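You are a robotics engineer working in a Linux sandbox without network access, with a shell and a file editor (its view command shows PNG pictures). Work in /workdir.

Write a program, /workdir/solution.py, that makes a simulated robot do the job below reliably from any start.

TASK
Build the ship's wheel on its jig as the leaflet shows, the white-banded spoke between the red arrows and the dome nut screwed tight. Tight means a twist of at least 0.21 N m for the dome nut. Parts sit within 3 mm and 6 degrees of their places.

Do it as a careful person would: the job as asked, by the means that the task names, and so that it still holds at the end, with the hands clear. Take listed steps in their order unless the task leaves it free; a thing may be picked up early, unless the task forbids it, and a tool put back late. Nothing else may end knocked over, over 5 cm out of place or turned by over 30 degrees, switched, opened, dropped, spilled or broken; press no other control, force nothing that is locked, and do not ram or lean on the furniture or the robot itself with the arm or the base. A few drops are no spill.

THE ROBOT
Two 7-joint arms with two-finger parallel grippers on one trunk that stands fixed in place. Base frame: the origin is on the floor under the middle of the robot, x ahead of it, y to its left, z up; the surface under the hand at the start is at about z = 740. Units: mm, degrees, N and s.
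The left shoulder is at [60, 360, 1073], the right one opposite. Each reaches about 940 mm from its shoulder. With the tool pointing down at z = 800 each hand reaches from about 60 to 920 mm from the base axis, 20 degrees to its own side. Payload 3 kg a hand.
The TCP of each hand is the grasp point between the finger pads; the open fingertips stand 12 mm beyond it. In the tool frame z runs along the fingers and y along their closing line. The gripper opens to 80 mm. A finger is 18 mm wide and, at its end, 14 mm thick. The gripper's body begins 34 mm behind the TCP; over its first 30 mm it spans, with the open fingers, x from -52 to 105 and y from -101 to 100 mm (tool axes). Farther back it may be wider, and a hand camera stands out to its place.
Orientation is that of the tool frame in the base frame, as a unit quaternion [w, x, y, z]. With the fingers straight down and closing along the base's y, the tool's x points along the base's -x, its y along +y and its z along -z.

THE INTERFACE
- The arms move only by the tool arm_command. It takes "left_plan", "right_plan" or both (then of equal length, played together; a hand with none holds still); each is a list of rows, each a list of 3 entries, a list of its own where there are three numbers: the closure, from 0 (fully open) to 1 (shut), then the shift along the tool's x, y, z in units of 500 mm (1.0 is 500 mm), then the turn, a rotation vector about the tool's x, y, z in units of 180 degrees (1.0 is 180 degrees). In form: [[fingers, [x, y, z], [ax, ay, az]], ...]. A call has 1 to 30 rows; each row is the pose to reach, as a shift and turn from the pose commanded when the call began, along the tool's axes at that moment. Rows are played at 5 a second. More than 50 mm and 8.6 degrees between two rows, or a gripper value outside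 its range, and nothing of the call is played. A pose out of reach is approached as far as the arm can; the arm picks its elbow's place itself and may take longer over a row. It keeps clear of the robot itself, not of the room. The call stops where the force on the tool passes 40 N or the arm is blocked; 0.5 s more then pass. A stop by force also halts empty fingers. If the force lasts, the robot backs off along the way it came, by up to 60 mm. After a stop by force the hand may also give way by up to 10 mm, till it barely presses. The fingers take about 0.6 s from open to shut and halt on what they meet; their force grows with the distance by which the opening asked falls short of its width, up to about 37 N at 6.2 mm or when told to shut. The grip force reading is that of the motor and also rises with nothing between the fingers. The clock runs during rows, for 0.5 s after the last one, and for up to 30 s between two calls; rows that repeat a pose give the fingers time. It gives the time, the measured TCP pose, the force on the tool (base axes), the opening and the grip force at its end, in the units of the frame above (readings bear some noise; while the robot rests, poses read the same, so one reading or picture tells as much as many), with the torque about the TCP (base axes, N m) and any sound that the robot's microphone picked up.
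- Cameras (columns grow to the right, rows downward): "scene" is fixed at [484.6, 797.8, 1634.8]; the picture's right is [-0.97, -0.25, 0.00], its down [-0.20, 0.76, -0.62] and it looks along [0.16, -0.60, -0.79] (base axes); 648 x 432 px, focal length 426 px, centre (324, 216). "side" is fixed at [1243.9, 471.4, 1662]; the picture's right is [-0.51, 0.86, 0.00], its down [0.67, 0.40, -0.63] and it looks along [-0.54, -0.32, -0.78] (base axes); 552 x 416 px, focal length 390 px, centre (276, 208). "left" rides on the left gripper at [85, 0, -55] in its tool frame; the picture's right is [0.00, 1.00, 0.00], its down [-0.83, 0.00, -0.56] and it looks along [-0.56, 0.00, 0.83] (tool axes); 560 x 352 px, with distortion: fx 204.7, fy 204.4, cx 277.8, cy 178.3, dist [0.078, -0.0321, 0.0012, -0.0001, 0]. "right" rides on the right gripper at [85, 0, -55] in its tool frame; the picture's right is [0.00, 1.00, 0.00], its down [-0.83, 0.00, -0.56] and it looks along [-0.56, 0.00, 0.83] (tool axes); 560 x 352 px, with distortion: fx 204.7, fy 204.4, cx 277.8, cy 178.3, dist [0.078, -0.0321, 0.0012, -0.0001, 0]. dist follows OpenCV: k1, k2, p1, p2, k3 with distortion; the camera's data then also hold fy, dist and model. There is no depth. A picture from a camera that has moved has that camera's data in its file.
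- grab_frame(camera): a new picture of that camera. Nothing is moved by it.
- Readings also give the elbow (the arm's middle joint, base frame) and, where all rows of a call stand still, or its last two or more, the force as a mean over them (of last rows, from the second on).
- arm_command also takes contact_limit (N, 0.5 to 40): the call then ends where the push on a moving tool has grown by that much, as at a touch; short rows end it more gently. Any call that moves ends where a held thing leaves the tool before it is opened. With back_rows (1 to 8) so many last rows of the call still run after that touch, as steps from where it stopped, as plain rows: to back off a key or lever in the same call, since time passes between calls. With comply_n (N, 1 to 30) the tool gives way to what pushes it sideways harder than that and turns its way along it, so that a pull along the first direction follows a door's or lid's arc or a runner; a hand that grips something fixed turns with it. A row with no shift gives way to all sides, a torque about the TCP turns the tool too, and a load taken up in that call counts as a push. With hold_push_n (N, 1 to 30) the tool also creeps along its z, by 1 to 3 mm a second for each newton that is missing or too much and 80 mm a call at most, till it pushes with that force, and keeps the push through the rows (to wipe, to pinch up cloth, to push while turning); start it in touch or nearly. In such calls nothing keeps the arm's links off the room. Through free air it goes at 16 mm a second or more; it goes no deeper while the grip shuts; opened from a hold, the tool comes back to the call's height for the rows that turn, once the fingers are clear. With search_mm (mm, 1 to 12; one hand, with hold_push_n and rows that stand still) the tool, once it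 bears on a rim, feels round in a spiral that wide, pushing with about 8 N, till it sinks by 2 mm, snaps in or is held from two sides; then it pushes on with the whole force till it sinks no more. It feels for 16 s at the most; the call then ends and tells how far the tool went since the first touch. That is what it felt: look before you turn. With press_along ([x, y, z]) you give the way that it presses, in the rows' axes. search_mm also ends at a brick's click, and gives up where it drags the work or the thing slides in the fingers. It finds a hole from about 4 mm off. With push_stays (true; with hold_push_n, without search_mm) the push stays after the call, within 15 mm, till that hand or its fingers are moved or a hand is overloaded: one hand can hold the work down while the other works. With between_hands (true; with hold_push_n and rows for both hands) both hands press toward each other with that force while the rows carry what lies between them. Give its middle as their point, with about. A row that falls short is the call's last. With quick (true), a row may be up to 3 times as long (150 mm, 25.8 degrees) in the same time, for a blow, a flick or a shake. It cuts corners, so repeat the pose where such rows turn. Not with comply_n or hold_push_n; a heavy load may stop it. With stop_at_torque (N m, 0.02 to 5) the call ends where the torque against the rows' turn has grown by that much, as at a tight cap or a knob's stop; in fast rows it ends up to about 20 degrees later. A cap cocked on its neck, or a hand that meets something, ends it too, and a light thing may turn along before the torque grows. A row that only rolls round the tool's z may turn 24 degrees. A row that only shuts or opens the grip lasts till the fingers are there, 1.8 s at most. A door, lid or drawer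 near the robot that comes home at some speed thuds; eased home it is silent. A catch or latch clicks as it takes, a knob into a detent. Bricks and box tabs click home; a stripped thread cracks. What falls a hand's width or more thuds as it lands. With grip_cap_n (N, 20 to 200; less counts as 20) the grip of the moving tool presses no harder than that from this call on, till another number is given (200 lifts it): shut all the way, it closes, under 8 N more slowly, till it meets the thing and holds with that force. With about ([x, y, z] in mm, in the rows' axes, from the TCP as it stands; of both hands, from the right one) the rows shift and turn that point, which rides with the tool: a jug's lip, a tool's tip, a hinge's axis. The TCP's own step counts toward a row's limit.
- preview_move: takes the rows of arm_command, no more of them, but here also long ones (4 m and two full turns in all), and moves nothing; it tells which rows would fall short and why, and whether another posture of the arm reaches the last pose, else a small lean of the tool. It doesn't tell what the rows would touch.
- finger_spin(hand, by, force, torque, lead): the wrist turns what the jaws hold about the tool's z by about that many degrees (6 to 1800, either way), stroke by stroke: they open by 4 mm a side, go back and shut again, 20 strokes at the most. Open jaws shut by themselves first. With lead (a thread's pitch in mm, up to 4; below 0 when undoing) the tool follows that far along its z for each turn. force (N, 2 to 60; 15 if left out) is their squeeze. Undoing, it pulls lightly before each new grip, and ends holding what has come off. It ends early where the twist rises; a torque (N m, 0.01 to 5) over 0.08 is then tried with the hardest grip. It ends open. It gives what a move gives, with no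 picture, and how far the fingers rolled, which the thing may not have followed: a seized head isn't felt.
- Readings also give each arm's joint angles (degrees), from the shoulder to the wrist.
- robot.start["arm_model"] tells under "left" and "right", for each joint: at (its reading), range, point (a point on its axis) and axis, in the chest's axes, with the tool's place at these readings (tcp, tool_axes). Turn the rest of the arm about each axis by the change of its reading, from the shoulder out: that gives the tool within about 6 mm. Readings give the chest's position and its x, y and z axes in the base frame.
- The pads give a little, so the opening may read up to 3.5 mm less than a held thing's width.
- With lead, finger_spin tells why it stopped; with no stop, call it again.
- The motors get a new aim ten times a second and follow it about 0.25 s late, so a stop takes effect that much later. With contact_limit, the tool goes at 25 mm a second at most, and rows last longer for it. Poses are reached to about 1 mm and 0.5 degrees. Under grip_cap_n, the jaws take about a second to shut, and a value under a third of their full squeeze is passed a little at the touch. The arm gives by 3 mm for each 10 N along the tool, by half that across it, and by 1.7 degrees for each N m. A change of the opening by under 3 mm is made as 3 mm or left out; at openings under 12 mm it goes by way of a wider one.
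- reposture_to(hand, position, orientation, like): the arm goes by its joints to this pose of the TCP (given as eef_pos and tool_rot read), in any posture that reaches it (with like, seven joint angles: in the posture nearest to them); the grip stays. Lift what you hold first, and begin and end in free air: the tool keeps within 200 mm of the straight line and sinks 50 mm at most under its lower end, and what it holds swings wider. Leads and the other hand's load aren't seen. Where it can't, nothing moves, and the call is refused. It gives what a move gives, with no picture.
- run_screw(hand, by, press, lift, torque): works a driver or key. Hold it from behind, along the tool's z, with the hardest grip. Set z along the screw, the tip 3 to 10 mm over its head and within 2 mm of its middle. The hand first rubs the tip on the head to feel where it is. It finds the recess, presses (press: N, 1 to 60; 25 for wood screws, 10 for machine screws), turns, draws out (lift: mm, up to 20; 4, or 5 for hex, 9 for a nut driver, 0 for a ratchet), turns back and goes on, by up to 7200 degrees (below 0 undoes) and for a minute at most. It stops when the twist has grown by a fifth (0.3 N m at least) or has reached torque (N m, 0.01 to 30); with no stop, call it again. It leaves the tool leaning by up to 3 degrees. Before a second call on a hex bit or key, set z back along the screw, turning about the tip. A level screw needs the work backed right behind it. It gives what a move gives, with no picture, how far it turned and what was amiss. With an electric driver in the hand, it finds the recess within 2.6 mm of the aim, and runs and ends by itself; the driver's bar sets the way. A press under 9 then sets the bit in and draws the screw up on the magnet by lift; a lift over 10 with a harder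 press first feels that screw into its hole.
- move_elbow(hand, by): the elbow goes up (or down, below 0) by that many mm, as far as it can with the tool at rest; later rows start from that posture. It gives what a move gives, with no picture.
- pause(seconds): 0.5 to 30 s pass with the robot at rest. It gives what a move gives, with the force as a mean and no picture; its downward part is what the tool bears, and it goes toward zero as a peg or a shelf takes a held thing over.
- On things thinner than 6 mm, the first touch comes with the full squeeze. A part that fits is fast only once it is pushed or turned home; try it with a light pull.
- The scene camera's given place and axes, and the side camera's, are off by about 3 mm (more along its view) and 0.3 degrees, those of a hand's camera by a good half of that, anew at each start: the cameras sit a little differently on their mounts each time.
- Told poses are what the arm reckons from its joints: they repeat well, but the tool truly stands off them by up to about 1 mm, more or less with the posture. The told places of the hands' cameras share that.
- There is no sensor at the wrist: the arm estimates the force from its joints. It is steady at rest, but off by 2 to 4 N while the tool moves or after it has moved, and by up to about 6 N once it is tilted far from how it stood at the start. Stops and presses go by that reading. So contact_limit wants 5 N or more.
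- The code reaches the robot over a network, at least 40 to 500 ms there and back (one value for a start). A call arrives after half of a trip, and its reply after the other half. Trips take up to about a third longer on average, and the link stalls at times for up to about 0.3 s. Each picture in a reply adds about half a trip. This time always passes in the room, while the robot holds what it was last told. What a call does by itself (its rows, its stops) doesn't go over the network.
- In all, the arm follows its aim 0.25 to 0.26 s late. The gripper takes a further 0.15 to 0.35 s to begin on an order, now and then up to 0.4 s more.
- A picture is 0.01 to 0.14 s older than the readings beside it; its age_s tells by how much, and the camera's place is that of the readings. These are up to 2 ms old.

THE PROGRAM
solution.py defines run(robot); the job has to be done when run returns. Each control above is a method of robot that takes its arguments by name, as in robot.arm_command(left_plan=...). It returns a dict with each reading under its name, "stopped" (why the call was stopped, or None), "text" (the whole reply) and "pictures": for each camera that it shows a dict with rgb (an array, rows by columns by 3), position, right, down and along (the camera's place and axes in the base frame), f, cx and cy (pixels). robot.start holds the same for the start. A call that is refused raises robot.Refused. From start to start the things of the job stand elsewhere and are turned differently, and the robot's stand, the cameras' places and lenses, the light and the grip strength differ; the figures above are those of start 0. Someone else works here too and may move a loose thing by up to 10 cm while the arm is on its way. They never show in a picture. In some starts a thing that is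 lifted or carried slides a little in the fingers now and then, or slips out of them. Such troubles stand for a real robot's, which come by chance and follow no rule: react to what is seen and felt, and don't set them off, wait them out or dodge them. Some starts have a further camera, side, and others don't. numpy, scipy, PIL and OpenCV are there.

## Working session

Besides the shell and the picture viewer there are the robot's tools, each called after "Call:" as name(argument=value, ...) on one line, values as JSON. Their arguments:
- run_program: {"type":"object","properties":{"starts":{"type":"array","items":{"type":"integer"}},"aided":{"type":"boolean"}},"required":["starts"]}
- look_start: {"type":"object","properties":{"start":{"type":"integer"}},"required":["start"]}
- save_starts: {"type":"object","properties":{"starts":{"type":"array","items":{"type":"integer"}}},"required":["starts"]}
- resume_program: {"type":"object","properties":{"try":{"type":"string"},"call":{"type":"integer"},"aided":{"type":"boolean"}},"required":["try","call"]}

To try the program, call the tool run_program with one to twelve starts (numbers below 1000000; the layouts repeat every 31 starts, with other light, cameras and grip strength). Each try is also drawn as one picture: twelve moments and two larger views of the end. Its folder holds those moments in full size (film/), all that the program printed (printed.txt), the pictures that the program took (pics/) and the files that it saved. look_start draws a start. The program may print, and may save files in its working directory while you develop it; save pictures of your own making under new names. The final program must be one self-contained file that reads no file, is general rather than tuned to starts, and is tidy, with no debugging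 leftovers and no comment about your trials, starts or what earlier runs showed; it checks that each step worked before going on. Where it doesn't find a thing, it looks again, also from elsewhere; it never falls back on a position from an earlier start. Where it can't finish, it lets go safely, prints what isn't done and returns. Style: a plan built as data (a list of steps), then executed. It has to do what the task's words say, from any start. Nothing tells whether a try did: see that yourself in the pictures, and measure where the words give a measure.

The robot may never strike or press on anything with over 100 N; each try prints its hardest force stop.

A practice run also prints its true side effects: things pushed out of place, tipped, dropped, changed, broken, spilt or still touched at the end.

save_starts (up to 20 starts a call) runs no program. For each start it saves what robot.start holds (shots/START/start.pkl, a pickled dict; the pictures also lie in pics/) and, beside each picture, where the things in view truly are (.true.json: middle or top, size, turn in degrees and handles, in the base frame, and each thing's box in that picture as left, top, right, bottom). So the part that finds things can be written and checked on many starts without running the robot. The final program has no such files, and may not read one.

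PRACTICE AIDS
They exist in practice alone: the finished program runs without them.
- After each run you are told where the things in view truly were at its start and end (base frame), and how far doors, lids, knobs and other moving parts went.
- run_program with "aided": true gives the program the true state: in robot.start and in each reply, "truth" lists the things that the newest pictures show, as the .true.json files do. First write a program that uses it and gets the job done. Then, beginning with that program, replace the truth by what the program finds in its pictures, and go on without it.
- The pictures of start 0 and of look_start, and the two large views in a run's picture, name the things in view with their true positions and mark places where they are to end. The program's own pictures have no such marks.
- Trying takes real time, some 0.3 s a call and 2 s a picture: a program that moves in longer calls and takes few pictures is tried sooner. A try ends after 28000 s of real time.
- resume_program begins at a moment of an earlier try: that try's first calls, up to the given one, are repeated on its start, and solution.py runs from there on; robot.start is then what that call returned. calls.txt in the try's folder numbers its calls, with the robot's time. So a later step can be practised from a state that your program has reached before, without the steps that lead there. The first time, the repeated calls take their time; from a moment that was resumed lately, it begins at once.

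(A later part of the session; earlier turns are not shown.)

```bash
cd /workdir && ls && wc -l src/*.py && cat src/a_head.py src/b_shape.py src/c_parts.py
```

```text
c1.py
c2.py
c3.py
c4.py
c5.py
cal.py
cal_models.py
dev.py
dims.pkl
geo.py
lay0.pkl
lay1.pkl
lib_dev.py
mont.py
o0.txt
o1.txt
pics
runs
shots
solution.py
src
start0
up.py
v
   74 src/a_head.py
   86 src/b_shape.py
  114 src/c_parts.py
  177 src/d_view.py
  192 src/e_find.py
  643 total
"""Build the ship's wheel on its jig in the order of the leaflet.

Every part is found and measured with the hand cameras by fitting a model of its edges to the
pictures. It is measured again in the fingers, lowered into its seat under a force limit, and
checked in a new picture before the next step begins.
"""
import math
from dataclasses import dataclass, field

import cv2
import numpy as np
from scipy.spatial.transform import Rotation


# ---------------------------------------------------------------------------------------------
# Poses (4 x 4 matrices; mm and degrees)

def frame(place=(0, 0, 0), yaw=0.0, pitch=0.0, roll=0.0):
    pose = np.eye(4)
    pose[:3, :3] = Rotation.from_euler("ZYX", [yaw, pitch, roll], degrees=True).as_matrix()
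    pose[:3, 3] = place
    return pose


def inverse(pose):
    back = np.eye(4)
    back[:3, :3] = pose[:3, :3].T
    back[:3, 3] = -pose[:3, :3].T @ pose[:3, 3]
    return back


def carry(pose, points):
    return np.asarray(points, float) @ pose[:3, :3].T + pose[:3, 3]


def from_twist(twist):
    """A pose from three shifts and a rotation vector."""
    pose = np.eye(4)
    pose[:3, :3] = cv2.Rodrigues(np.radians(np.asarray(twist[3:], float)))[0]
    pose[:3, 3] = twist[:3]
    return pose


def to_twist(pose):
    return np.r_[pose[:3, 3], Rotation.from_matrix(pose[:3, :3]).as_rotvec(degrees=True)]


def shifted(pose, by):
    """The pose, shifted along the base's axes."""
    return frame(by) @ pose


def yaw_of(pose):
    return math.degrees(math.atan2(pose[1, 0], pose[0, 0]))


def tilt_of(pose):
    return math.degrees(math.acos(np.clip(pose[2, 2], -1, 1)))


def wrap(angle, period=360.0):
    return (angle + period / 2) % period - period / 2


def unit(vectors):
    vectors = np.asarray(vectors, float)
    return vectors / np.maximum(np.linalg.norm(vectors, axis=-1, keepdims=True), 1e-9)


def apart(a, b):
    """The level distance between two poses."""
    return float(np.linalg.norm(a[:2, 3] - b[:2, 3]))


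# ---------------------------------------------------------------------------------------------
# Shapes: each body is a loft, an array (ring, corner, xyz) of anticlockwise rings

def prism(outline, low, high):
    return np.array([[(x, y, z) for x, y in outline] for z in (low, high)], float)


def rectangle(x0, x1, y0, y1):
    return [(x0, y0), (x1, y0), (x1, y1), (x0, y1)]


def lathe(profile, sides):
    """A turned body about z from (height, radius) pairs."""
    a = np.arange(sides) * 2 * np.pi / sides
    return np.array([np.c_[r * np.cos(a), r * np.sin(a), np.full(sides, h)] for h, r in profile])


def along_x(loft):
    return loft[..., [2, 0, 1]]


def ring_of(loft, count, first=0.0):
    return [carry(frame(yaw=first + 360 * k / count), loft) for k in range(count)]


def sections(loft):
    return [loft[k:k + 2] for k in range(len(loft) - 1)]


def face_normals(loft):
    after = np.roll(loft, -1, axis=1)
    side = unit(np.cross(after[1:] - loft[:-1], loft[1:] - after[:-1]))
    return side, unit(np.cross(loft[-1], after[-1]).sum(0))


def loft_edges(loft):
    """Rows of start, end and the normals of the two faces that meet there."""
    side, cap = face_normals(loft)
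    caps = np.broadcast_to(cap, (1,) + loft.shape[1:])
    rings = np.stack([loft, np.roll(loft, -1, axis=1), np.r_[-caps, side], np.r_[side, caps]], 2)
    ribs = np.stack([loft[:-1], loft[1:], np.roll(side, 1, axis=1), side], 2)
    return np.r_[rings.reshape(-1, 4, 3), ribs.reshape(-1, 4, 3)]


class Shape:
    """Points along the edges of a thing, and convex solids that tell what it hides."""

    def __init__(self, lofts, solids, spacing=1.5, counts=None):
        edges = np.concatenate([loft_edges(loft) for loft in lofts])
        length = np.linalg.norm(edges[:, 1] - edges[:, 0], axis=1)
        self.counts = np.maximum(np.round(length / spacing), 1).astype(int) if counts is None else counts
        index = np.repeat(np.arange(len(edges)), self.counts)
        share = np.concatenate([(np.arange(n) + 0.5) / n for n in self.counts])
        start, end, self.normal_a, self.normal_b = edges[index].transpose(1, 0, 2)
        self.points = start + (end - start) * share[:, None]
        self.tangents = unit(end - start)
        self.lengths = (length / self.counts)[index]
        self.creased = (self.normal_a * self.normal_b).sum(1) < math.cos(math.radians(50))
        self.solids = solids
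        planes = []
        for solid in solids:
            side, cap = face_normals(solid)
            normals = np.r_[side.reshape(-1, 3), [cap, -cap]]
            through = np.r_[solid[:-1].reshape(-1, 3), solid[[-1, 0], 0]]
            planes.append(np.c_[normals, (normals * through).sum(1)])
        self.first_plane = np.cumsum([0] + [len(p) for p in planes[:-1]])
        self.planes = np.concatenate(planes)
        corners = np.concatenate([solid.reshape(-1, 3) for solid in solids])
        self.middle = (corners.min(0) + corners.max(0)) / 2
        self.radius = np.linalg.norm(corners - self.middle, axis=1).max()

    def hides(self, eye, points, margin=-0.25):
        """Which of the points (own axes) lie behind or in the solids, grown by the margin."""
        rays = points - eye
        nearest = np.clip(rays @ (self.middle - eye) / (rays * rays).sum(1), 0, 1)
        hidden = np.linalg.norm(eye + rays * nearest[:, None] - self.middle, axis=1) < self.radius + 3
        if hidden.any():
            slope = rays[hidden] @ self.planes[:, :3].T
            slope[np.abs(slope) < 1e-9] = 1e-9
            cut = (self.planes[:, 3] + margin - self.planes[:, :3] @ eye) / slope
            enter = np.maximum.reduceat(np.where(slope < 0, cut, 0.0), self.first_plane, axis=1)
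            leave = np.minimum.reduceat(np.where(slope > 0, cut, 1.0), self.first_plane, axis=1)
            hidden[hidden] = (np.maximum(enter, 0) < np.minimum(leave, 1)).any(1)
        return hidden


# ---------------------------------------------------------------------------------------------
# The parts of the kit and the robot's fingers

TABLE_HEIGHT = 740.0
JIG_THICKNESS = 12.0
JIG_RADIUS = 157.4
STUD_HEIGHT = 52.0
RIM_RADIUS = 119.6
PIXEL_MIDDLE = 0.5


def jig_shape():
    pegs = []
    for y in (12.0, -12.0):
        peg = np.r_[prism(rectangle(135, 146.7, y - 5, y + 5), 0, 12.2),
                    prism(rectangle(137.3, 144.4, y - 2.7, y + 2.7), 0, 15)[1:]]
        pegs += ring_of(peg, 8)
    marks = [prism(outline, 0, 0.05) for outline in (
        rectangle(50.3, 100, -5.8, 5.8),
        [(142.3, 22.5), (155, 42), (129.6, 42)], [(142.3, -22.5), (129.6, -42), (155, -42)])]
    post = [prism(rectangle(-6.5, 6.5, -6.5, 6.5), 0, 17.7), lathe([(17.7, 4.7), (STUD_HEIGHT, 4.7)], 16)]
    disc = lathe([(-JIG_THICKNESS, JIG_RADIUS), (0, JIG_RADIUS)], 96)
    return Shape(pegs + marks + post + [disc], pegs + post + [disc[:, ::4]])


def hub_shape():
    spread = math.radians(13.1)
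    wedge = [(17.9, 0)] + [(41.8 * math.cos(a), 41.8 * math.sin(a)) for a in np.linspace(-spread, spread, 4)]
    wedges = ring_of(prism(wedge, 4, 15.8), 8, 22.5)
    disc, boss = lathe([(0, 42.2), (4, 42.2)], 48), lathe([(4, 13.65), (35.2, 13.65)], 24)
    return Shape(wedges + [disc, boss, hub_bore()], wedges + [disc[:, ::2], boss])


def hub_bore():
    return prism(rectangle(-6.9, 6.9, -6.9, 6.9), 35.2, 35.25)


def spoke_shape():
    """x runs from the tenon to the handle; the origin is the middle of the notched block."""
    half = [(-14.9, -10.8), (-4.7, -10.8), (-4.7, -5.2), (4.7, -5.2), (4.7, -10.8), (14.9, -10.8)]
    block = prism(half + [(-x, -y) for x, y in half], -10.7, 10.7)
    boxes = [prism(rectangle(*box), -10.7, 10.7)
             for box in ((-14.9, -4.7, -10.8, 10.8), (-4.7, 4.7, -5.2, 5.2), (4.7, 14.9, -10.8, 10.8))]
    tenon = prism([(-103.9, -4), (-99.9, -5.8), (-73.6, -5.8), (-73.6, 5.8), (-99.9, 5.8), (-103.9, 4)], -5.8, 5.2)
    shaft = [(-73.6, 5.8), (-70.3, 7), (-67.1, 5.4), (-60.8, 5.45), (-46.7, 7.5), (-38.6, 8),
             (-24.7, 5.8), (-21, 8), (-18.1, 6), (-14.9, 6.2)]
    handle = [(14.9, 6), (30.1, 6), (33.1, 8.5), (35.6, 6.4), (49.3, 8.4), (59.9, 9.8), (69, 8.3),
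              (73.2, 4.6), (75, 0.8)]
    turned = [along_x(lathe(profile, 24)) for profile in (shaft, handle)]
    return Shape([block, tenon] + turned, boxes + [tenon] + [s for t in turned for s in sections(t[:, ::3])])


def segment_shape():
    """x points away from the wheel's middle."""
    half, gap = math.radians(22.5), 11.7
    radial, across = np.array([math.cos(half), math.sin(half)]), np.array([math.sin(half), -math.cos(half)])

    def arc(radius):
        end = half - math.asin(gap / radius)
        return [(radius * math.cos(a) - RIM_RADIUS, radius * math.sin(a)) for a in np.linspace(-end, end, 9)]

    outer, inner = arc(RIM_RADIUS + 12.85), arc(RIM_RADIUS - 12.85)
    tenon = [tuple(radial * (RIM_RADIUS + r) + across * off - (RIM_RADIUS, 0))
             for r, off in ((3.7, gap), (3.7, 6.6), (-3.7, 6.6), (-3.7, gap))]
    mirrored = [(x, -y) for x, y in tenon[::-1]]
    pieces = [[inner[k], outer[k], outer[k + 2], inner[k + 2]] for k in range(0, 8, 2)] + [tenon, mirrored]
    return Shape([prism(outer + tenon + inner[::-1] + mirrored, -9.7, 9.7)], [prism(p, -9.7, 9.7) for p in pieces])


def cap_shape():
    body = lathe([(0, 43.2), (1.7, 43.2), (5, 18.4), (22.3, 18.3)], 48)
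    return Shape([body, lathe([(22.3, 5.4), (22.35, 5.4)], 16)], sections(body[:, ::2]))


def nut_shape():
    hexagon = ring_of(lathe([(0, 16), (13.6, 16)], 6), 1, 30)[0]
    dome = lathe([(13.6, 12.5)] + [(14.5 + 12.2 * math.sin(a), 12.5 * math.cos(a))
                                   for a in np.radians([0, 17, 34, 51, 68, 85])], 24)
    return Shape([hexagon, dome], [hexagon, dome[:, ::2]])


def finger_shape(opening):
    """Both fingers and the front of the gripper's body, in the tool's axes."""
    y = opening / 2
    pad = prism(rectangle(-9, 9, y, y + 14), -12, 12)
    shank = np.array([[(u, v, z) for u, v in rectangle(-w, w, y + near, y + far)]
                      for z, w, near, far in ((-45, 11, 3, 28), (-10, 9, 3, 15))], float)
    bodies = ring_of(pad, 2) + ring_of(shank, 2) + [prism(rectangle(-30, 22, -100, 100), -90, -45)]
    return Shape(bodies, bodies, spacing=20)


@dataclass(eq=False)
class Kind:
    name: str
    shape: Shape
    stuff: str          # "wood" or "brass"
    rest: float         # height of its origin over what it lies on
    top: float          # height of its top over its origin
    period: float       # it fits the same after this turn about its z; 0 if it is round
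    width: float        # between the fingers
    grip_height: float  # of the grasp point over its origin
    grip_turn: float    # from its x to the tool's x
    grip_period: float  # further grips lie this far round


JIG = jig_shape()
HUB = Kind("hub", hub_shape(), "brass", 0, 35.2, 90, 27.3, 30, 0, 45)
SPOKE = Kind("spoke", spoke_shape(), "wood", 11, 11, 360, 21.6, 4, 0, 180)
SEGMENT = Kind("segment", segment_shape(), "wood", 10, 10, 360, 25.7, 5, 90, 180)
CAP = Kind("cap", cap_shape(), "brass", 0, 22.3, 0, 36.8, 18.5, 0, 45)
NUT = Kind("nut", nut_shape(), "brass", 0, 26.7, 60, 27.7, 13.5, 90, 60)
BORE = Shape([hub_bore()], [hub_bore()], spacing=0.8)
```

```bash
cd /workdir && cat src/d_view.py src/e_find.py
```

```text
# ---------------------------------------------------------------------------------------------
# Pictures and the fitting of shapes to them

class Body:
    """A pose to be measured. `sigma` tells how well it is known beforehand, along and about its
    own axes; zero keeps that part of it fixed."""

    def __init__(self, pose, sigma=(0,) * 6, shape=None):
        self.prior = np.array(pose, float)
        self.sigma = np.array(sigma, float)
        self.twist = np.zeros(6)
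        self.shape = shape

    @property
    def pose(self):
        return self.prior @ from_twist(self.twist)


class View:
    """A picture. The camera stands at the told pose, then the arm's error, then its mount's."""

    def __init__(self, picture, mount=None):
        self.rgb = picture["rgb"].astype(np.float32)
        self.size = np.array(self.rgb.shape[1::-1])
        self.smooth = cv2.GaussianBlur(self.rgb, (0, 0), 0.6)
        self.focal = np.array([picture["f"], picture.get("fy", picture["f"])])
        self.centre = np.array([picture["cx"], picture["cy"]]) - PIXEL_MIDDLE
        self.dist = np.array(picture.get("dist", np.zeros(5)), float)
        told = frame(picture["position"])
        axes = np.array([picture["right"], picture["down"], picture["along"]], float).T
        told[:3, :3] = Rotation.from_matrix(axes).as_matrix()
        self.told = Body(told)
        self.mount = mount or Body(np.eye(4))
        self.blockers = []
        logs = np.log(self.smooth + 4)
        self.tint = logs[..., :2] - logs[..., 1:]

    @property
    def pose(self):
        return self.told.pose @ self.mount.pose

    def lens(self, points):
        """Pixels of points in the camera's axes; those behind it or far aside land outside."""
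        depth = np.maximum(points[..., 2], 1e-3)
        x, y = points[..., 0] / depth, points[..., 1] / depth
        k1, k2, p1, p2, k3 = self.dist
        r = np.minimum(x * x + y * y, 2.9)
        gain = 1 + r * (k1 + r * (k2 + r * k3))
        bent = np.stack([x * gain + 2 * p1 * x * y + p2 * (r + 2 * x * x),
                         y * gain + p1 * (r + 2 * y * y) + 2 * p2 * x * y], -1)
        return np.where((x * x + y * y < 9)[..., None], bent * self.focal + self.centre, -1e3)

    def pixels(self, points):
        return self.lens(carry(inverse(self.pose), points))

    def inside(self, pixels, margin=2):
        return ((pixels > margin) & (pixels < self.size - 1 - margin)).all(-1)

    def shows(self, points, others=()):
        """Which points lie in the picture with nothing known in front of them."""
        shown = self.inside(self.pixels(points))
        for other in self.blockers + list(others):
            to_other = inverse(other.pose)
            eye = carry(to_other, self.pose[:3, 3])
            shown[shown] = ~other.shape.hides(eye, carry(to_other, points[shown]), 1.5)
        return shown


def sample(image, pixels):
    """Bilinear values of an image at an array (rows, columns, 2) of pixels."""
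    pixels = pixels.astype(np.float32)
    return cv2.remap(image, pixels[..., 0], pixels[..., 1], cv2.INTER_LINEAR, borderMode=cv2.BORDER_REPLICATE)


def visible_edges(view, body, others):
    """Indices of the body's edge points that the view shows."""
    shape, pose = body.shape, body.pose
    eye = view.pose[:3, 3]
    own_eye = carry(inverse(pose), eye)
    sight = unit(own_eye - shape.points)
    a, b = (shape.normal_a * sight).sum(1), (shape.normal_b * sight).sum(1)
    index = np.flatnonzero((a * b < 0) | (shape.creased & (a > 0) & (b > 0)))
    index = index[view.inside(view.pixels(carry(pose, shape.points[index])), 4)]
    index = index[~shape.hides(own_eye, shape.points[index])]
    for other in list(others) + view.blockers:
        if other is not body and len(index):
            to_other = inverse(other.pose)
            margin = 1.5 if other in view.blockers else -0.25
            points = carry(to_other @ pose, shape.points[index])
            index = index[~other.shape.hides(carry(to_other, eye), points, margin)]
    return index


class Trace:
    """The edges that a picture shows across the visible edge points of a body."""

    STEP = 0.5

    def __init__(self, view, body, others, reach):
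        self.view, self.body = view, body
        self.index = visible_edges(view, body, others)
        shape = body.shape
        self.points = shape.points[self.index]
        self.origin = self.project()
        ahead = view.pixels(carry(body.pose, self.points + 0.1 * shape.tangents[self.index])) - self.origin
        self.normals = unit(ahead)[:, ::-1] * (1, -1)
        self.weights = np.minimum(10 * np.linalg.norm(ahead, axis=1) * shape.lengths[self.index], 3.0) / 3
        self.places = self.strengths = np.zeros((len(self.index), 1))
        if not len(self.index):
            return
        offsets = np.arange(-reach - 1, reach + 1.01, self.STEP)
        across = self.origin[:, None] + self.normals[:, None] * offsets[:, None]
        along = unit(ahead)[:, None]
        colours = sum(sample(view.smooth, across + along * k) for k in (-0.8, 0, 0.8)) / 3
        change = (colours[:, 2:] - colours[:, :-2]) / (2 * self.STEP)
        grey = change.mean(2, keepdims=True)
        slope = np.linalg.norm(grey + 2.5 * (change - grey), axis=2)
        before, here, after = slope[:, :-2], slope[:, 1:-1], slope[:, 2:]
        bend = np.minimum(before - 2 * here + after, -1e-6)
        self.places = offsets[2:-2] + self.STEP * np.clip((before - after) / (2 * bend), -0.5, 0.5)
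        contrast = here / (colours[:, 2:-2].mean(2) + 25)
        self.strengths = ((here > before) & (here >= after)) * np.clip((contrast - 0.03) / 0.12, 0, 1)

    def project(self):
        return self.view.pixels(carry(self.body.pose, self.points))

    def offsets(self):
        return ((self.project() - self.origin) * self.normals).sum(1)

    def match(self, width):
        """For each point, the way to the edge that it most likely belongs to, and its belief."""
        ways = self.places - self.offsets()[:, None]
        belief = self.strengths * np.exp(-0.5 * (ways / width) ** 2)
        total = belief.sum(1)
        return (belief * ways).sum(1) / (total + 1e-9), total / (total + 0.25)


def fit(views, bodies, others=(), widths=(3, 2, 1.3, 0.9, 0.7)):
    """Move the free poses until the bodies' edges lie on the pictures' edges.
    Returns the share of each body's visible edges that is confirmed."""
    everything = list(bodies) + list(others)
    unknown = list(dict.fromkeys(list(bodies) + [b for v in views for b in (v.told, v.mount)]))
    slots = [(body, k) for body in unknown for k in np.flatnonzero(body.sigma)]
    stiffness = np.array([body.sigma[k] ** -2 for body, k in slots])
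    for width in widths:
        traces = [Trace(v, b, everything, math.ceil(2.5 * width + 1)) for v in views for b in bodies]
        traces = [t for t in traces if len(t.index)]
        slopes = [sensitivity(trace, slots) for trace in traces]
        for _ in range(4 if slots else 0):
            normal = np.diag(stiffness)
            pull = -stiffness * np.array([body.twist[k] for body, k in slots])
            for trace, slope in zip(traces, slopes):
                way, belief = trace.match(width)
                weighted = slope.T * (belief * trace.weights / width ** 2)
                normal, pull = normal + weighted @ slope, pull + weighted @ way
            for (body, k), step in zip(slots, np.linalg.solve(normal, pull)):
                body.twist[k] += step
    shares = []
    for body in bodies:
        own = [t for t in traces if t.body is body]
        seen = sum(t.weights.sum() for t in own)
        shares.append(sum(t.match(0.7)[1] @ t.weights for t in own) / (0.8 * seen + 3))
    return shares


def sensitivity(trace, slots):
    """How far each point of a trace moves across its edge for a unit of each unknown."""
    base = trace.offsets()
    slope = np.zeros((len(base), len(slots)))
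    for column, (body, k) in enumerate(slots):
        if body in (trace.body, trace.view.told, trace.view.mount):
            body.twist[k] += 0.01
            slope[:, column] = (trace.offsets() - base) / 0.01
            body.twist[k] -= 0.01
    return slope


# ---------------------------------------------------------------------------------------------
# Finding things by their colour and outline

CELL = 2.0


def ramp(value, low, high):
    return np.clip((value - low) / (high - low), 0, 1)


def table_tint(views):
    """The table is the bluest of the large, evenly tinted areas."""
    tints = np.concatenate([v.tint[::2, ::2][v.smooth[::2, ::2, 1] > 60] for v in views])
    counts, reds, yellows = np.histogram2d(tints[:, 0], tints[:, 1], bins=60, range=[[-0.3, 0.3]] * 2)
    counts = cv2.GaussianBlur(counts, (0, 0), 1.2)
    peaks = np.argwhere((counts >= cv2.dilate(counts, np.ones((5, 5)))) & (counts > 0.2 * counts.max()))
    i, j = min(peaks, key=lambda peak: peak.sum())
    return np.array([reds[i], yellows[j]]) + 0.005


def stuff_of(tint, stuff):
    """How much tints (red over green, green over blue, less the table's) look like that stuff."""
    red, yellow = tint[..., 0], tint[..., 1]
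    if stuff == "wood":
        return ramp(red - 0.5 * yellow, 0.04, 0.11) * ramp(red - 0.7 * yellow, 0, 0.08) * ramp(red, 0.85, 0.7)
    if stuff == "brass":
        return ramp(yellow, 0.38, 0.58) * ramp(0.85 * yellow - red, 0, 0.1)
    if stuff == "plywood":
        return ramp(yellow, 0.1, 0.18) * ramp(yellow, 0.5, 0.4) * ramp(red - 0.5 * yellow, 0.12, 0.05)
    if stuff == "red":
        return ramp(red - 0.7 * yellow, 0.35, 0.6)
    return ramp(np.hypot(red, yellow), 0.13, 0.08)


class Chart:
    """What several views show of a level plane, drawn as seen from above."""

    def __init__(self, views, low, high, height):
        self.low = np.array(low, float)
        xs, ys = (np.arange(a, b, CELL) for a, b in zip(low, high))
        grid = np.stack(np.meshgrid(xs, ys, [height], indexing="ij"), -1)[:, :, 0]
        self.tints, self.weights = [], []
        for view in views:
            sight = grid - view.pose[:3, 3]
            sharpness = (np.abs(sight[..., 2]) / np.linalg.norm(sight, axis=-1) ** 2 * 300) ** 3
            coarse = view.shows(grid[::3, ::3].reshape(-1, 3)).reshape(grid[::3, ::3].shape[:2])
            coarse = cv2.erode(coarse.astype(np.uint8), np.ones((3, 3), np.uint8))
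            shown = coarse.repeat(3, 0).repeat(3, 1)[:len(xs), :len(ys)]
            self.tints.append(sample(view.tint, view.pixels(grid)) - view.table)
            self.weights.append(shown * sharpness)
        self.seen = sum(self.weights) > 0.01

    def layer(self, stuff):
        total = sum(w * stuff_of(t, stuff) for t, w in zip(self.tints, self.weights))
        return (total / (sum(self.weights) + 1e-3)).astype(np.float32)

    def place(self, cell):
        return self.low + CELL * np.array(cell)

    def cell(self, place):
        return np.round((np.asarray(place)[..., :2] - self.low) / CELL).astype(int)


def footprint(shape, pose, low, size):
    """The cells, counted from the corner `low`, that a shape covers."""
    mask = np.zeros(size, np.uint8)
    for solid in shape.solids:
        cells = (carry(pose, solid.reshape(-1, 3))[:, :2] - low) / CELL
        cv2.fillConvexPoly(mask, cv2.convexHull(np.round(cells[:, ::-1] * 16).astype(np.int32)), 1, shift=4)
    return mask


def disc(radius):
    return cv2.getStructuringElement(cv2.MORPH_ELLIPSE, (2 * round(radius / CELL) + 1,) * 2)


def outline_peaks(chart, layer, shape, yaws, least, most):
    """Places and turns at which the shape's footprint is filled and its surroundings are not."""
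    half = int((shape.radius + np.linalg.norm(shape.middle[:2]) + 16) / CELL)
    best, turns = np.zeros(layer.shape, np.float32), np.zeros(layer.shape)
    for yaw in yaws:
        inner = footprint(shape, frame(yaw=yaw), np.full(2, -half * CELL), (2 * half + 1,) * 2)
        ring = cv2.dilate(inner, disc(10)) - cv2.dilate(inner, disc(2))
        score = cv2.filter2D(layer, -1, inner / inner.sum() - ring / ring.sum(), borderType=cv2.BORDER_CONSTANT)
        turns[score > best] = yaw
        best = np.maximum(best, score)
    cells = np.argwhere((best > least) & (best >= cv2.dilate(best, disc(14))))
    cells = sorted(cells, key=lambda cell: -best[tuple(cell)])[:most]
    return [(chart.place(cell), turns[tuple(cell)]) for cell in cells]


def find_jig(views, low, high):
    """The jig as a measured body, or None."""
    height = TABLE_HEIGHT + JIG_THICKNESS
    chart = Chart(views, low, high, height)
    red = chart.layer("red")
    for place, _ in outline_peaks(chart, chart.layer("plywood"), JIG, [0], 0.3, 3):
        ways = chart.place(np.argwhere(red > 0.4)) - place
        ways = ways[np.linalg.norm(ways, axis=1) < JIG_RADIUS + 5]
        if len(ways) > 20:
            x, y = np.median(ways, axis=0)
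            jig = Body(frame([*place, height], math.degrees(math.atan2(y, x))), (8, 8, 3, 0, 0, 5), JIG)
            if fit(best_views(views, jig, 3), [jig], widths=(4, 3, 2, 1.3, 0.9))[0] > 0.5:
                return jig
    return None


def best_views(views, body, count):
    """The views that show most of the body, and from nearest."""
    points = carry(body.pose, body.shape.points[::17])

    def worth(view):
        return view.shows(points).mean() ** 3 / np.linalg.norm(view.pose[:3, 3] - body.pose[:3, 3]) ** 2

    ranked = sorted(((worth(view), k) for k, view in enumerate(views)), reverse=True)
    return [views[k] for value, k in ranked[:count] if value > 0.2 * ranked[0][0]]


def stuff_at(views, points, stuff, others=()):
    """How much the points that the views show look like that stuff, on average."""
    values = [np.zeros(0)]
    for view in views:
        shown = points[view.shows(points, others)]
        if len(shown):
            values.append(stuff_of(sample(view.tint, view.pixels(shown)[None])[0] - view.table, stuff))
    return float(np.concatenate(values).sum() / (len(np.concatenate(values)) + 1))


def core_points(shape):
    """Points spread through the inside of a shape."""
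    middles = [(solid.reshape(-1, 3), solid.reshape(-1, 3).mean(0)) for solid in shape.solids]
    return np.concatenate([middle + 0.6 * (corners[::max(len(corners) // 12, 1)] - middle)
                           for corners, middle in middles])


def measure(views, kind, pose, sigma, others=(), widths=(3, 2, 1.3, 0.9, 0.7)):
    """Fit a part to the views from a first guess. Returns its pose and a score from 0 to 1."""
    body = Body(pose, sigma, kind.shape)
    if not kind.period:
        body.sigma[5] = 0
    share = fit(views, [body], others, widths)[0]
    filled = stuff_at(views, carry(body.pose, core_points(kind.shape)), kind.stuff, others)
    return body.pose, min(share, 1.0) * float(ramp(filled, 0.1, 0.55))


def overlap(kind_a, pose_a, kind_b, pose_b):
    low, size = pose_a[:2, 3] - 120, (120, 120)
    a, b = footprint(kind_a.shape, pose_a, low, size), footprint(kind_b.shape, pose_b, low, size)
    return (a & b).sum() / max(min(a.sum(), b.sum()), 1)


def square_up(views, pose):
    """The hub's slots repeat every 45 degrees, but its square bore only every 90."""
    choices = [pose, pose @ frame(yaw=45)]
    shares = [fit(views, [Body(choice, shape=BORE)], widths=(0.7,))[0] for choice in choices]
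    return choices[int(np.argmax(shares))]


def find_parts(views, kinds, low, high, floor, others=()):
    """Parts that lie flat at the height `floor`, as (kind, pose, score), best first."""
    chart = Chart(views, low, high, floor + 11)
    layers = {stuff: chart.layer(stuff) for stuff in ("wood", "brass")}
    searches = {SPOKE: (range(0, 360, 4), 14), SEGMENT: (range(0, 360, 10), 26),
                HUB: ([0], 3), CAP: ([0], 3), NUT: ([0], 6)}
    found = []
    for kind in sorted(kinds, key=lambda k: -k.shape.radius):
        for place, yaw in outline_peaks(chart, layers[kind.stuff], kind.shape, searches[kind][0], 0.22, searches[kind][1]):
            pose = frame([*place, floor + kind.rest], yaw)
            if any(score > 0.6 and overlap(kind, pose, other, at) > 0.4 and other.shape.radius > 1.2 * kind.shape.radius
                   for other, at, score in found):
                continue
            guesses = {SPOKE: [np.eye(4), frame((-29, 0, 0), 180)], SEGMENT: [np.eye(4), frame((-3, 0, 0), 180)],
                       HUB: [frame(yaw=a) for a in (0, 15, 30)], NUT: [frame(yaw=a) for a in (0, 20, 40)]}
            near = best_views(views, Body(pose, shape=kind.shape), 2)
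            tries = [measure(near, kind, pose @ guess, (5, 5, 1, 0, 0, 8), others, (4, 2.5, 1.5, 0.9))
                     for guess in guesses.get(kind, [np.eye(4)])]
            pose, score = max(tries, key=lambda t: t[1])
            if score > 0.4:
                found.append((kind, square_up(near, pose) if kind is HUB else pose, score))
    kept = []
    for kind, pose, score in sorted(found, key=lambda f: -f[2] * f[0].shape.radius ** 0.3):
        if all(overlap(kind, pose, other, at) < 0.3 for other, at, _ in kept):
            kept.append((kind, pose, score))
    return kept


def band_of(views, pose):
    """How little the middle of a spoke's shaft looks like wood."""
    points = carry(pose, [(x, y, 3) for x in np.linspace(-50, -35, 8) for y in (-3, 0, 3)])
    return 1 - stuff_at(best_views(views, Body(pose, shape=SPOKE.shape), 2), points, "wood")
```

```bash
cd /workdir && cat dev.py c5.py lib_dev.py && cat solution.py | head -80
```

```text
import glob,os,sys,time,json,pickle
os.environ.setdefault('OMP_NUM_THREADS','1');os.environ.setdefault('OPENBLAS_NUM_THREADS','1')
for _f in sorted(glob.glob('/workdir/src/*.py')): exec(compile(open(_f).read(),_f,'exec'))
import geo
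from PIL import Image, ImageDraw
np.set_printoptions(precision=2,suppress=True,linewidth=200)
NOM=frame([85,0,-54.6]);NOM[:3,:3]=np.array([[0,1,0],[-.8273,0,-.5618],[-.5618,0,.8273]]).T
def mk(p,mount=None,gap=80):
    v=View(geo.load(p),mount);v.name=p.split('/')[-1]
    if 'left' in p or 'right' in p: v.blockers=[Body(v.told.pose@inverse(NOM),shape=finger_shape(gap))]
    v.table=table_tint([v])
    return v
def draw(v,bodies,s=4,others=(),pad=12,maxw=620,full=False):
    P=[];G=[]
    for b in bodies:
        t=Trace(v,b,list(bodies)+list(others),3)
        if len(t.index): P.append(t.origin);G.append(t.match(.7)[1])
    if not P: return Image.fromarray(v.rgb.astype(np.uint8))
    P=np.concatenate(P);G=np.concatenate(G)
    if full: pad=999
    lo=np.maximum(P.min(0)-pad,0).astype(int);hi=np.minimum(P.max(0)+pad,v.size).astype(int)
    s=min(s,maxw/(hi-lo).max())
    im=Image.fromarray(np.clip(v.rgb*1.3,0,255).astype(np.uint8)).crop((*lo,*hi));im=im.resize((int(im.width*s),int(im.height*s)),Image.BICUBIC)
    d=ImageDraw.Draw(im)
    for p,g in zip((P-lo+.5)*s,G): d.point([p[0],p[1]],fill=(0,255,0) if g>.4 else (255,0,255))
    d.text((2,2),getattr(v,'name',''),fill=(255,255,0))
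    return im
def truth(s):
    T={}
    for f in glob.glob(f'/workdir/shots/{s}/pics/*.true.json'):
        for t in json.load(open(f))['things']: T[(t['name'],tuple(t['centre']))]=t
    return list(T.values())
exec(open('dev.py').read())
out={}
for s in range(int(sys.argv[1]),31,2):
    t0=time.time()
    V=[mk(f'shots/{s}/pics/000_{c}') for c in ('scene','side','left','right')]
    J=find_jig(V,(200,-600),(1050,700))
    F=find_parts(V,[SPOKE,SEGMENT,HUB,CAP,NUT],(200,-600),(1050,700),740)
    out[s]=(J.pose if J else None,[(k.name,p,sc) for k,p,sc in F])
    print(s,'jig',to_twist(J.pose)[[0,1,2,5]] if J else None,[sum(k is K for k,_,_ in F) for K in (SPOKE,SEGMENT,HUB,CAP,NUT)],'%.1fs'%(time.time()-t0),flush=True)
pickle.dump(out,open(f'lay{sys.argv[1]}.pkl','wb'))
import numpy as np, math, time
from scipy.spatial.transform import Rotation as Rot
def qR(q): return Rot.from_quat([q[1],q[2],q[3],q[0]]).as_matrix()
DOWN=np.diag([-1.,1,-1])
def Rz(a): return Rot.from_euler('z',a,degrees=True).as_matrix()
def Ry(a): return Rot.from_euler('y',a,degrees=True).as_matrix()
def Rx(a): return Rot.from_euler('x',a,degrees=True).as_matrix()
CAM=np.array([85.,0,-55])
class Dev:
    def __init__(s,robot):
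        s.r=robot; s.last=robot.start; s.cl={h:(0. if robot.start[h+'_finger_gap']>78 else 1.) for h in('left','right')}
    def pose(s,h): return np.array(s.last[h+'_eef_pos'],float),qR(s.last[h+'_tool_rot'])
    def go(s,h,p,R=None,cl=None,step=45,astep=8,hold=0,**kw):
        for it in range(5):
            p0,R0=s.pose(h)
            if R is None: R=R0
            d=R0.T@(np.array(p,float)-p0); w=Rot.from_matrix(R0.T@R).as_rotvec(degrees=True)
            n=max(1,int(math.ceil(max(np.linalg.norm(d)/step,np.linalg.norm(w)/astep))))
            if cl is not None: s.cl[h]=cl
            rows=[[s.cl[h],list(d*(i+1)/n/500),list(w*(i+1)/n/180)] for i in range(min(n,30-hold))]
            rows+=[rows[-1]]*hold
            s.last=s.r.arm_command(**{h+'_plan':rows},**kw)
            if s.last['stopped']: print('STOP',s.last['stopped']); break
            if n<=30-hold: break
        p1,R1=s.pose(h)
        print(h,'t',s.last['t'],'at',p1,'err',np.round(p1-p,1),round(np.degrees(Rot.from_matrix(R1.T@R).magnitude()),1),'F',s.last[h+'_force'],'gap',s.last[h+'_finger_gap'],'J',s.last[h+'_joint angles'],list(s.last['pictures']))
        return s.last
    def cam(s,h,c,R,**kw): return s.go(h,np.array(c,float)-R@CAM,R,**kw)
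import numpy as np, math, time
from scipy.spatial.transform import Rotation as Rot
def qR(q): return Rot.from_quat([q[1],q[2],q[3],q[0]]).as_matrix()
DOWN=np.diag([-1.,1,-1])
def Rz(a): return Rot.from_euler('z',a,degrees=True).as_matrix()
def Ry(a): return Rot.from_euler('y',a,degrees=True).as_matrix()
def Rx(a): return Rot.from_euler('x',a,degrees=True).as_matrix()
CAM=np.array([85.,0,-55])
class Dev:
    def __init__(s,robot):
        s.r=robot; s.last=robot.start; s.cl={h:(0. if robot.start[h+'_finger_gap']>78 else 1.) for h in('left','right')}
    def pose(s,h): return np.array(s.last[h+'_eef_pos'],float),qR(s.last[h+'_tool_rot'])
    def go(s,h,p,R=None,cl=None,step=45,astep=8,hold=0,**kw):
        for it in range(5):
            p0,R0=s.pose(h)
            if R is None: R=R0
            d=R0.T@(np.array(p,float)-p0); w=Rot.from_matrix(R0.T@R).as_rotvec(degrees=True)
            n=max(1,int(math.ceil(max(np.linalg.norm(d)/step,np.linalg.norm(w)/astep))))
            if cl is not None: s.cl[h]=cl
            rows=[[s.cl[h],list(d*(i+1)/n/500),list(w*(i+1)/n/180)] for i in range(min(n,30-hold))]
            rows+=[rows[-1]]*hold
            s.last=s.r.arm_command(**{h+'_plan':rows},**kw)
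            if s.last['stopped']: print('STOP',s.last['stopped']); break
            if n<=30-hold: break
        p1,R1=s.pose(h)
        if 0: print(h,'t',s.last['t'],'at',p1,'err',np.round(p1-p,1),round(np.degrees(Rot.from_matrix(R1.T@R).magnitude()),1),'F',s.last[h+'_force'],'gap',s.last[h+'_finger_gap'],'J',s.last[h+'_joint angles'],list(s.last['pictures']))
        return s.last
    def cam(s,h,c,R,**kw): return s.go(h,np.array(c,float)-R@CAM,R,**kw)
AL=np.array([-0.5618,0,0.8273])
def run(robot):
    D=Dev(robot)
    Y={'left':0,'right':0}
    def shot(h,p,yaw,tilt,tag):
        R=Rz(yaw)@Ry(tilt)@DOWN
        p0,R0=D.pose(h)
        if p0[2]<840: D.go(h,[p0[0],p0[1],850])
        if abs(yaw-Y[h])>120: D.go(h,[p[0],p[1],max(p[2],850)],Rz((yaw+Y[h])/2)@DOWN)
        Y[h]=yaw
        D.go(h,[p[0],p[1],max(p[2],850)],R)
        if p[2]<850: D.go(h,p,R,hold=2)
        robot.grab_frame(camera=h)
        p1,R1=D.pose(h)
        print('SHOT',tag,yaw,tilt,np.round(p1-p,1),round(np.degrees(Rot.from_matrix(R1.T@R).magnitude()),1),np.round(D.last[h+'_joint angles']).astype(int).tolist())
    def orbit(h,t,dist,views,tag):
        for yaw,tilt in views:
            R=Rz(yaw)@Ry(tilt)@DOWN
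            shot(h,np.array(t,float)-R@AL*dist-R@CAM,yaw,tilt,tag)
    for yaw in (45,-45,-135,-210): shot('left',np.array([490,117,880.]),yaw,0,'jig')
    orbit('left',[490,117,750],250,[(0,34)],'jig')
    orbit('left',[630,117,755],120,[(0,34),(0,0),(-90,0),(-180,0)],'pegs')
    orbit('left',[490,117,770],125,[(-180,0),(-90,0),(0,34)],'post')
    orbit('left',[296,12,755],125,[(0,34),(0,0),(-90,0),(-180,0)],'nut')
    orbit('left',[615,501,751],122,[(-180,-25),(-180,0),(-90,0),(0,0),(0,34),(0,20),(90,0)],'spoke')
    orbit('left',[439,464,751],122,[(0,34),(0,0),(-180,0)],'king')
    shot('left',np.array([304,462,780.]),-90,0,'near')
    shot('left',np.array([304,462,780.]),60,0,'near')
    D.go('left',[500,450,950],DOWN)
    Y['left']=0
    for yaw in (-45,45,135,210): shot('right',np.array([490,117,880.]),yaw,0,'jig')
    shot('right',np.array([291,-126,780.]),90,0,'near')
    shot('right',np.array([303,-250,780.]),90,0,'near')
    shot('right',np.array([303,-250,780.]),-60,0,'near')
    D.go('right',[500,-350,950],DOWN)
```

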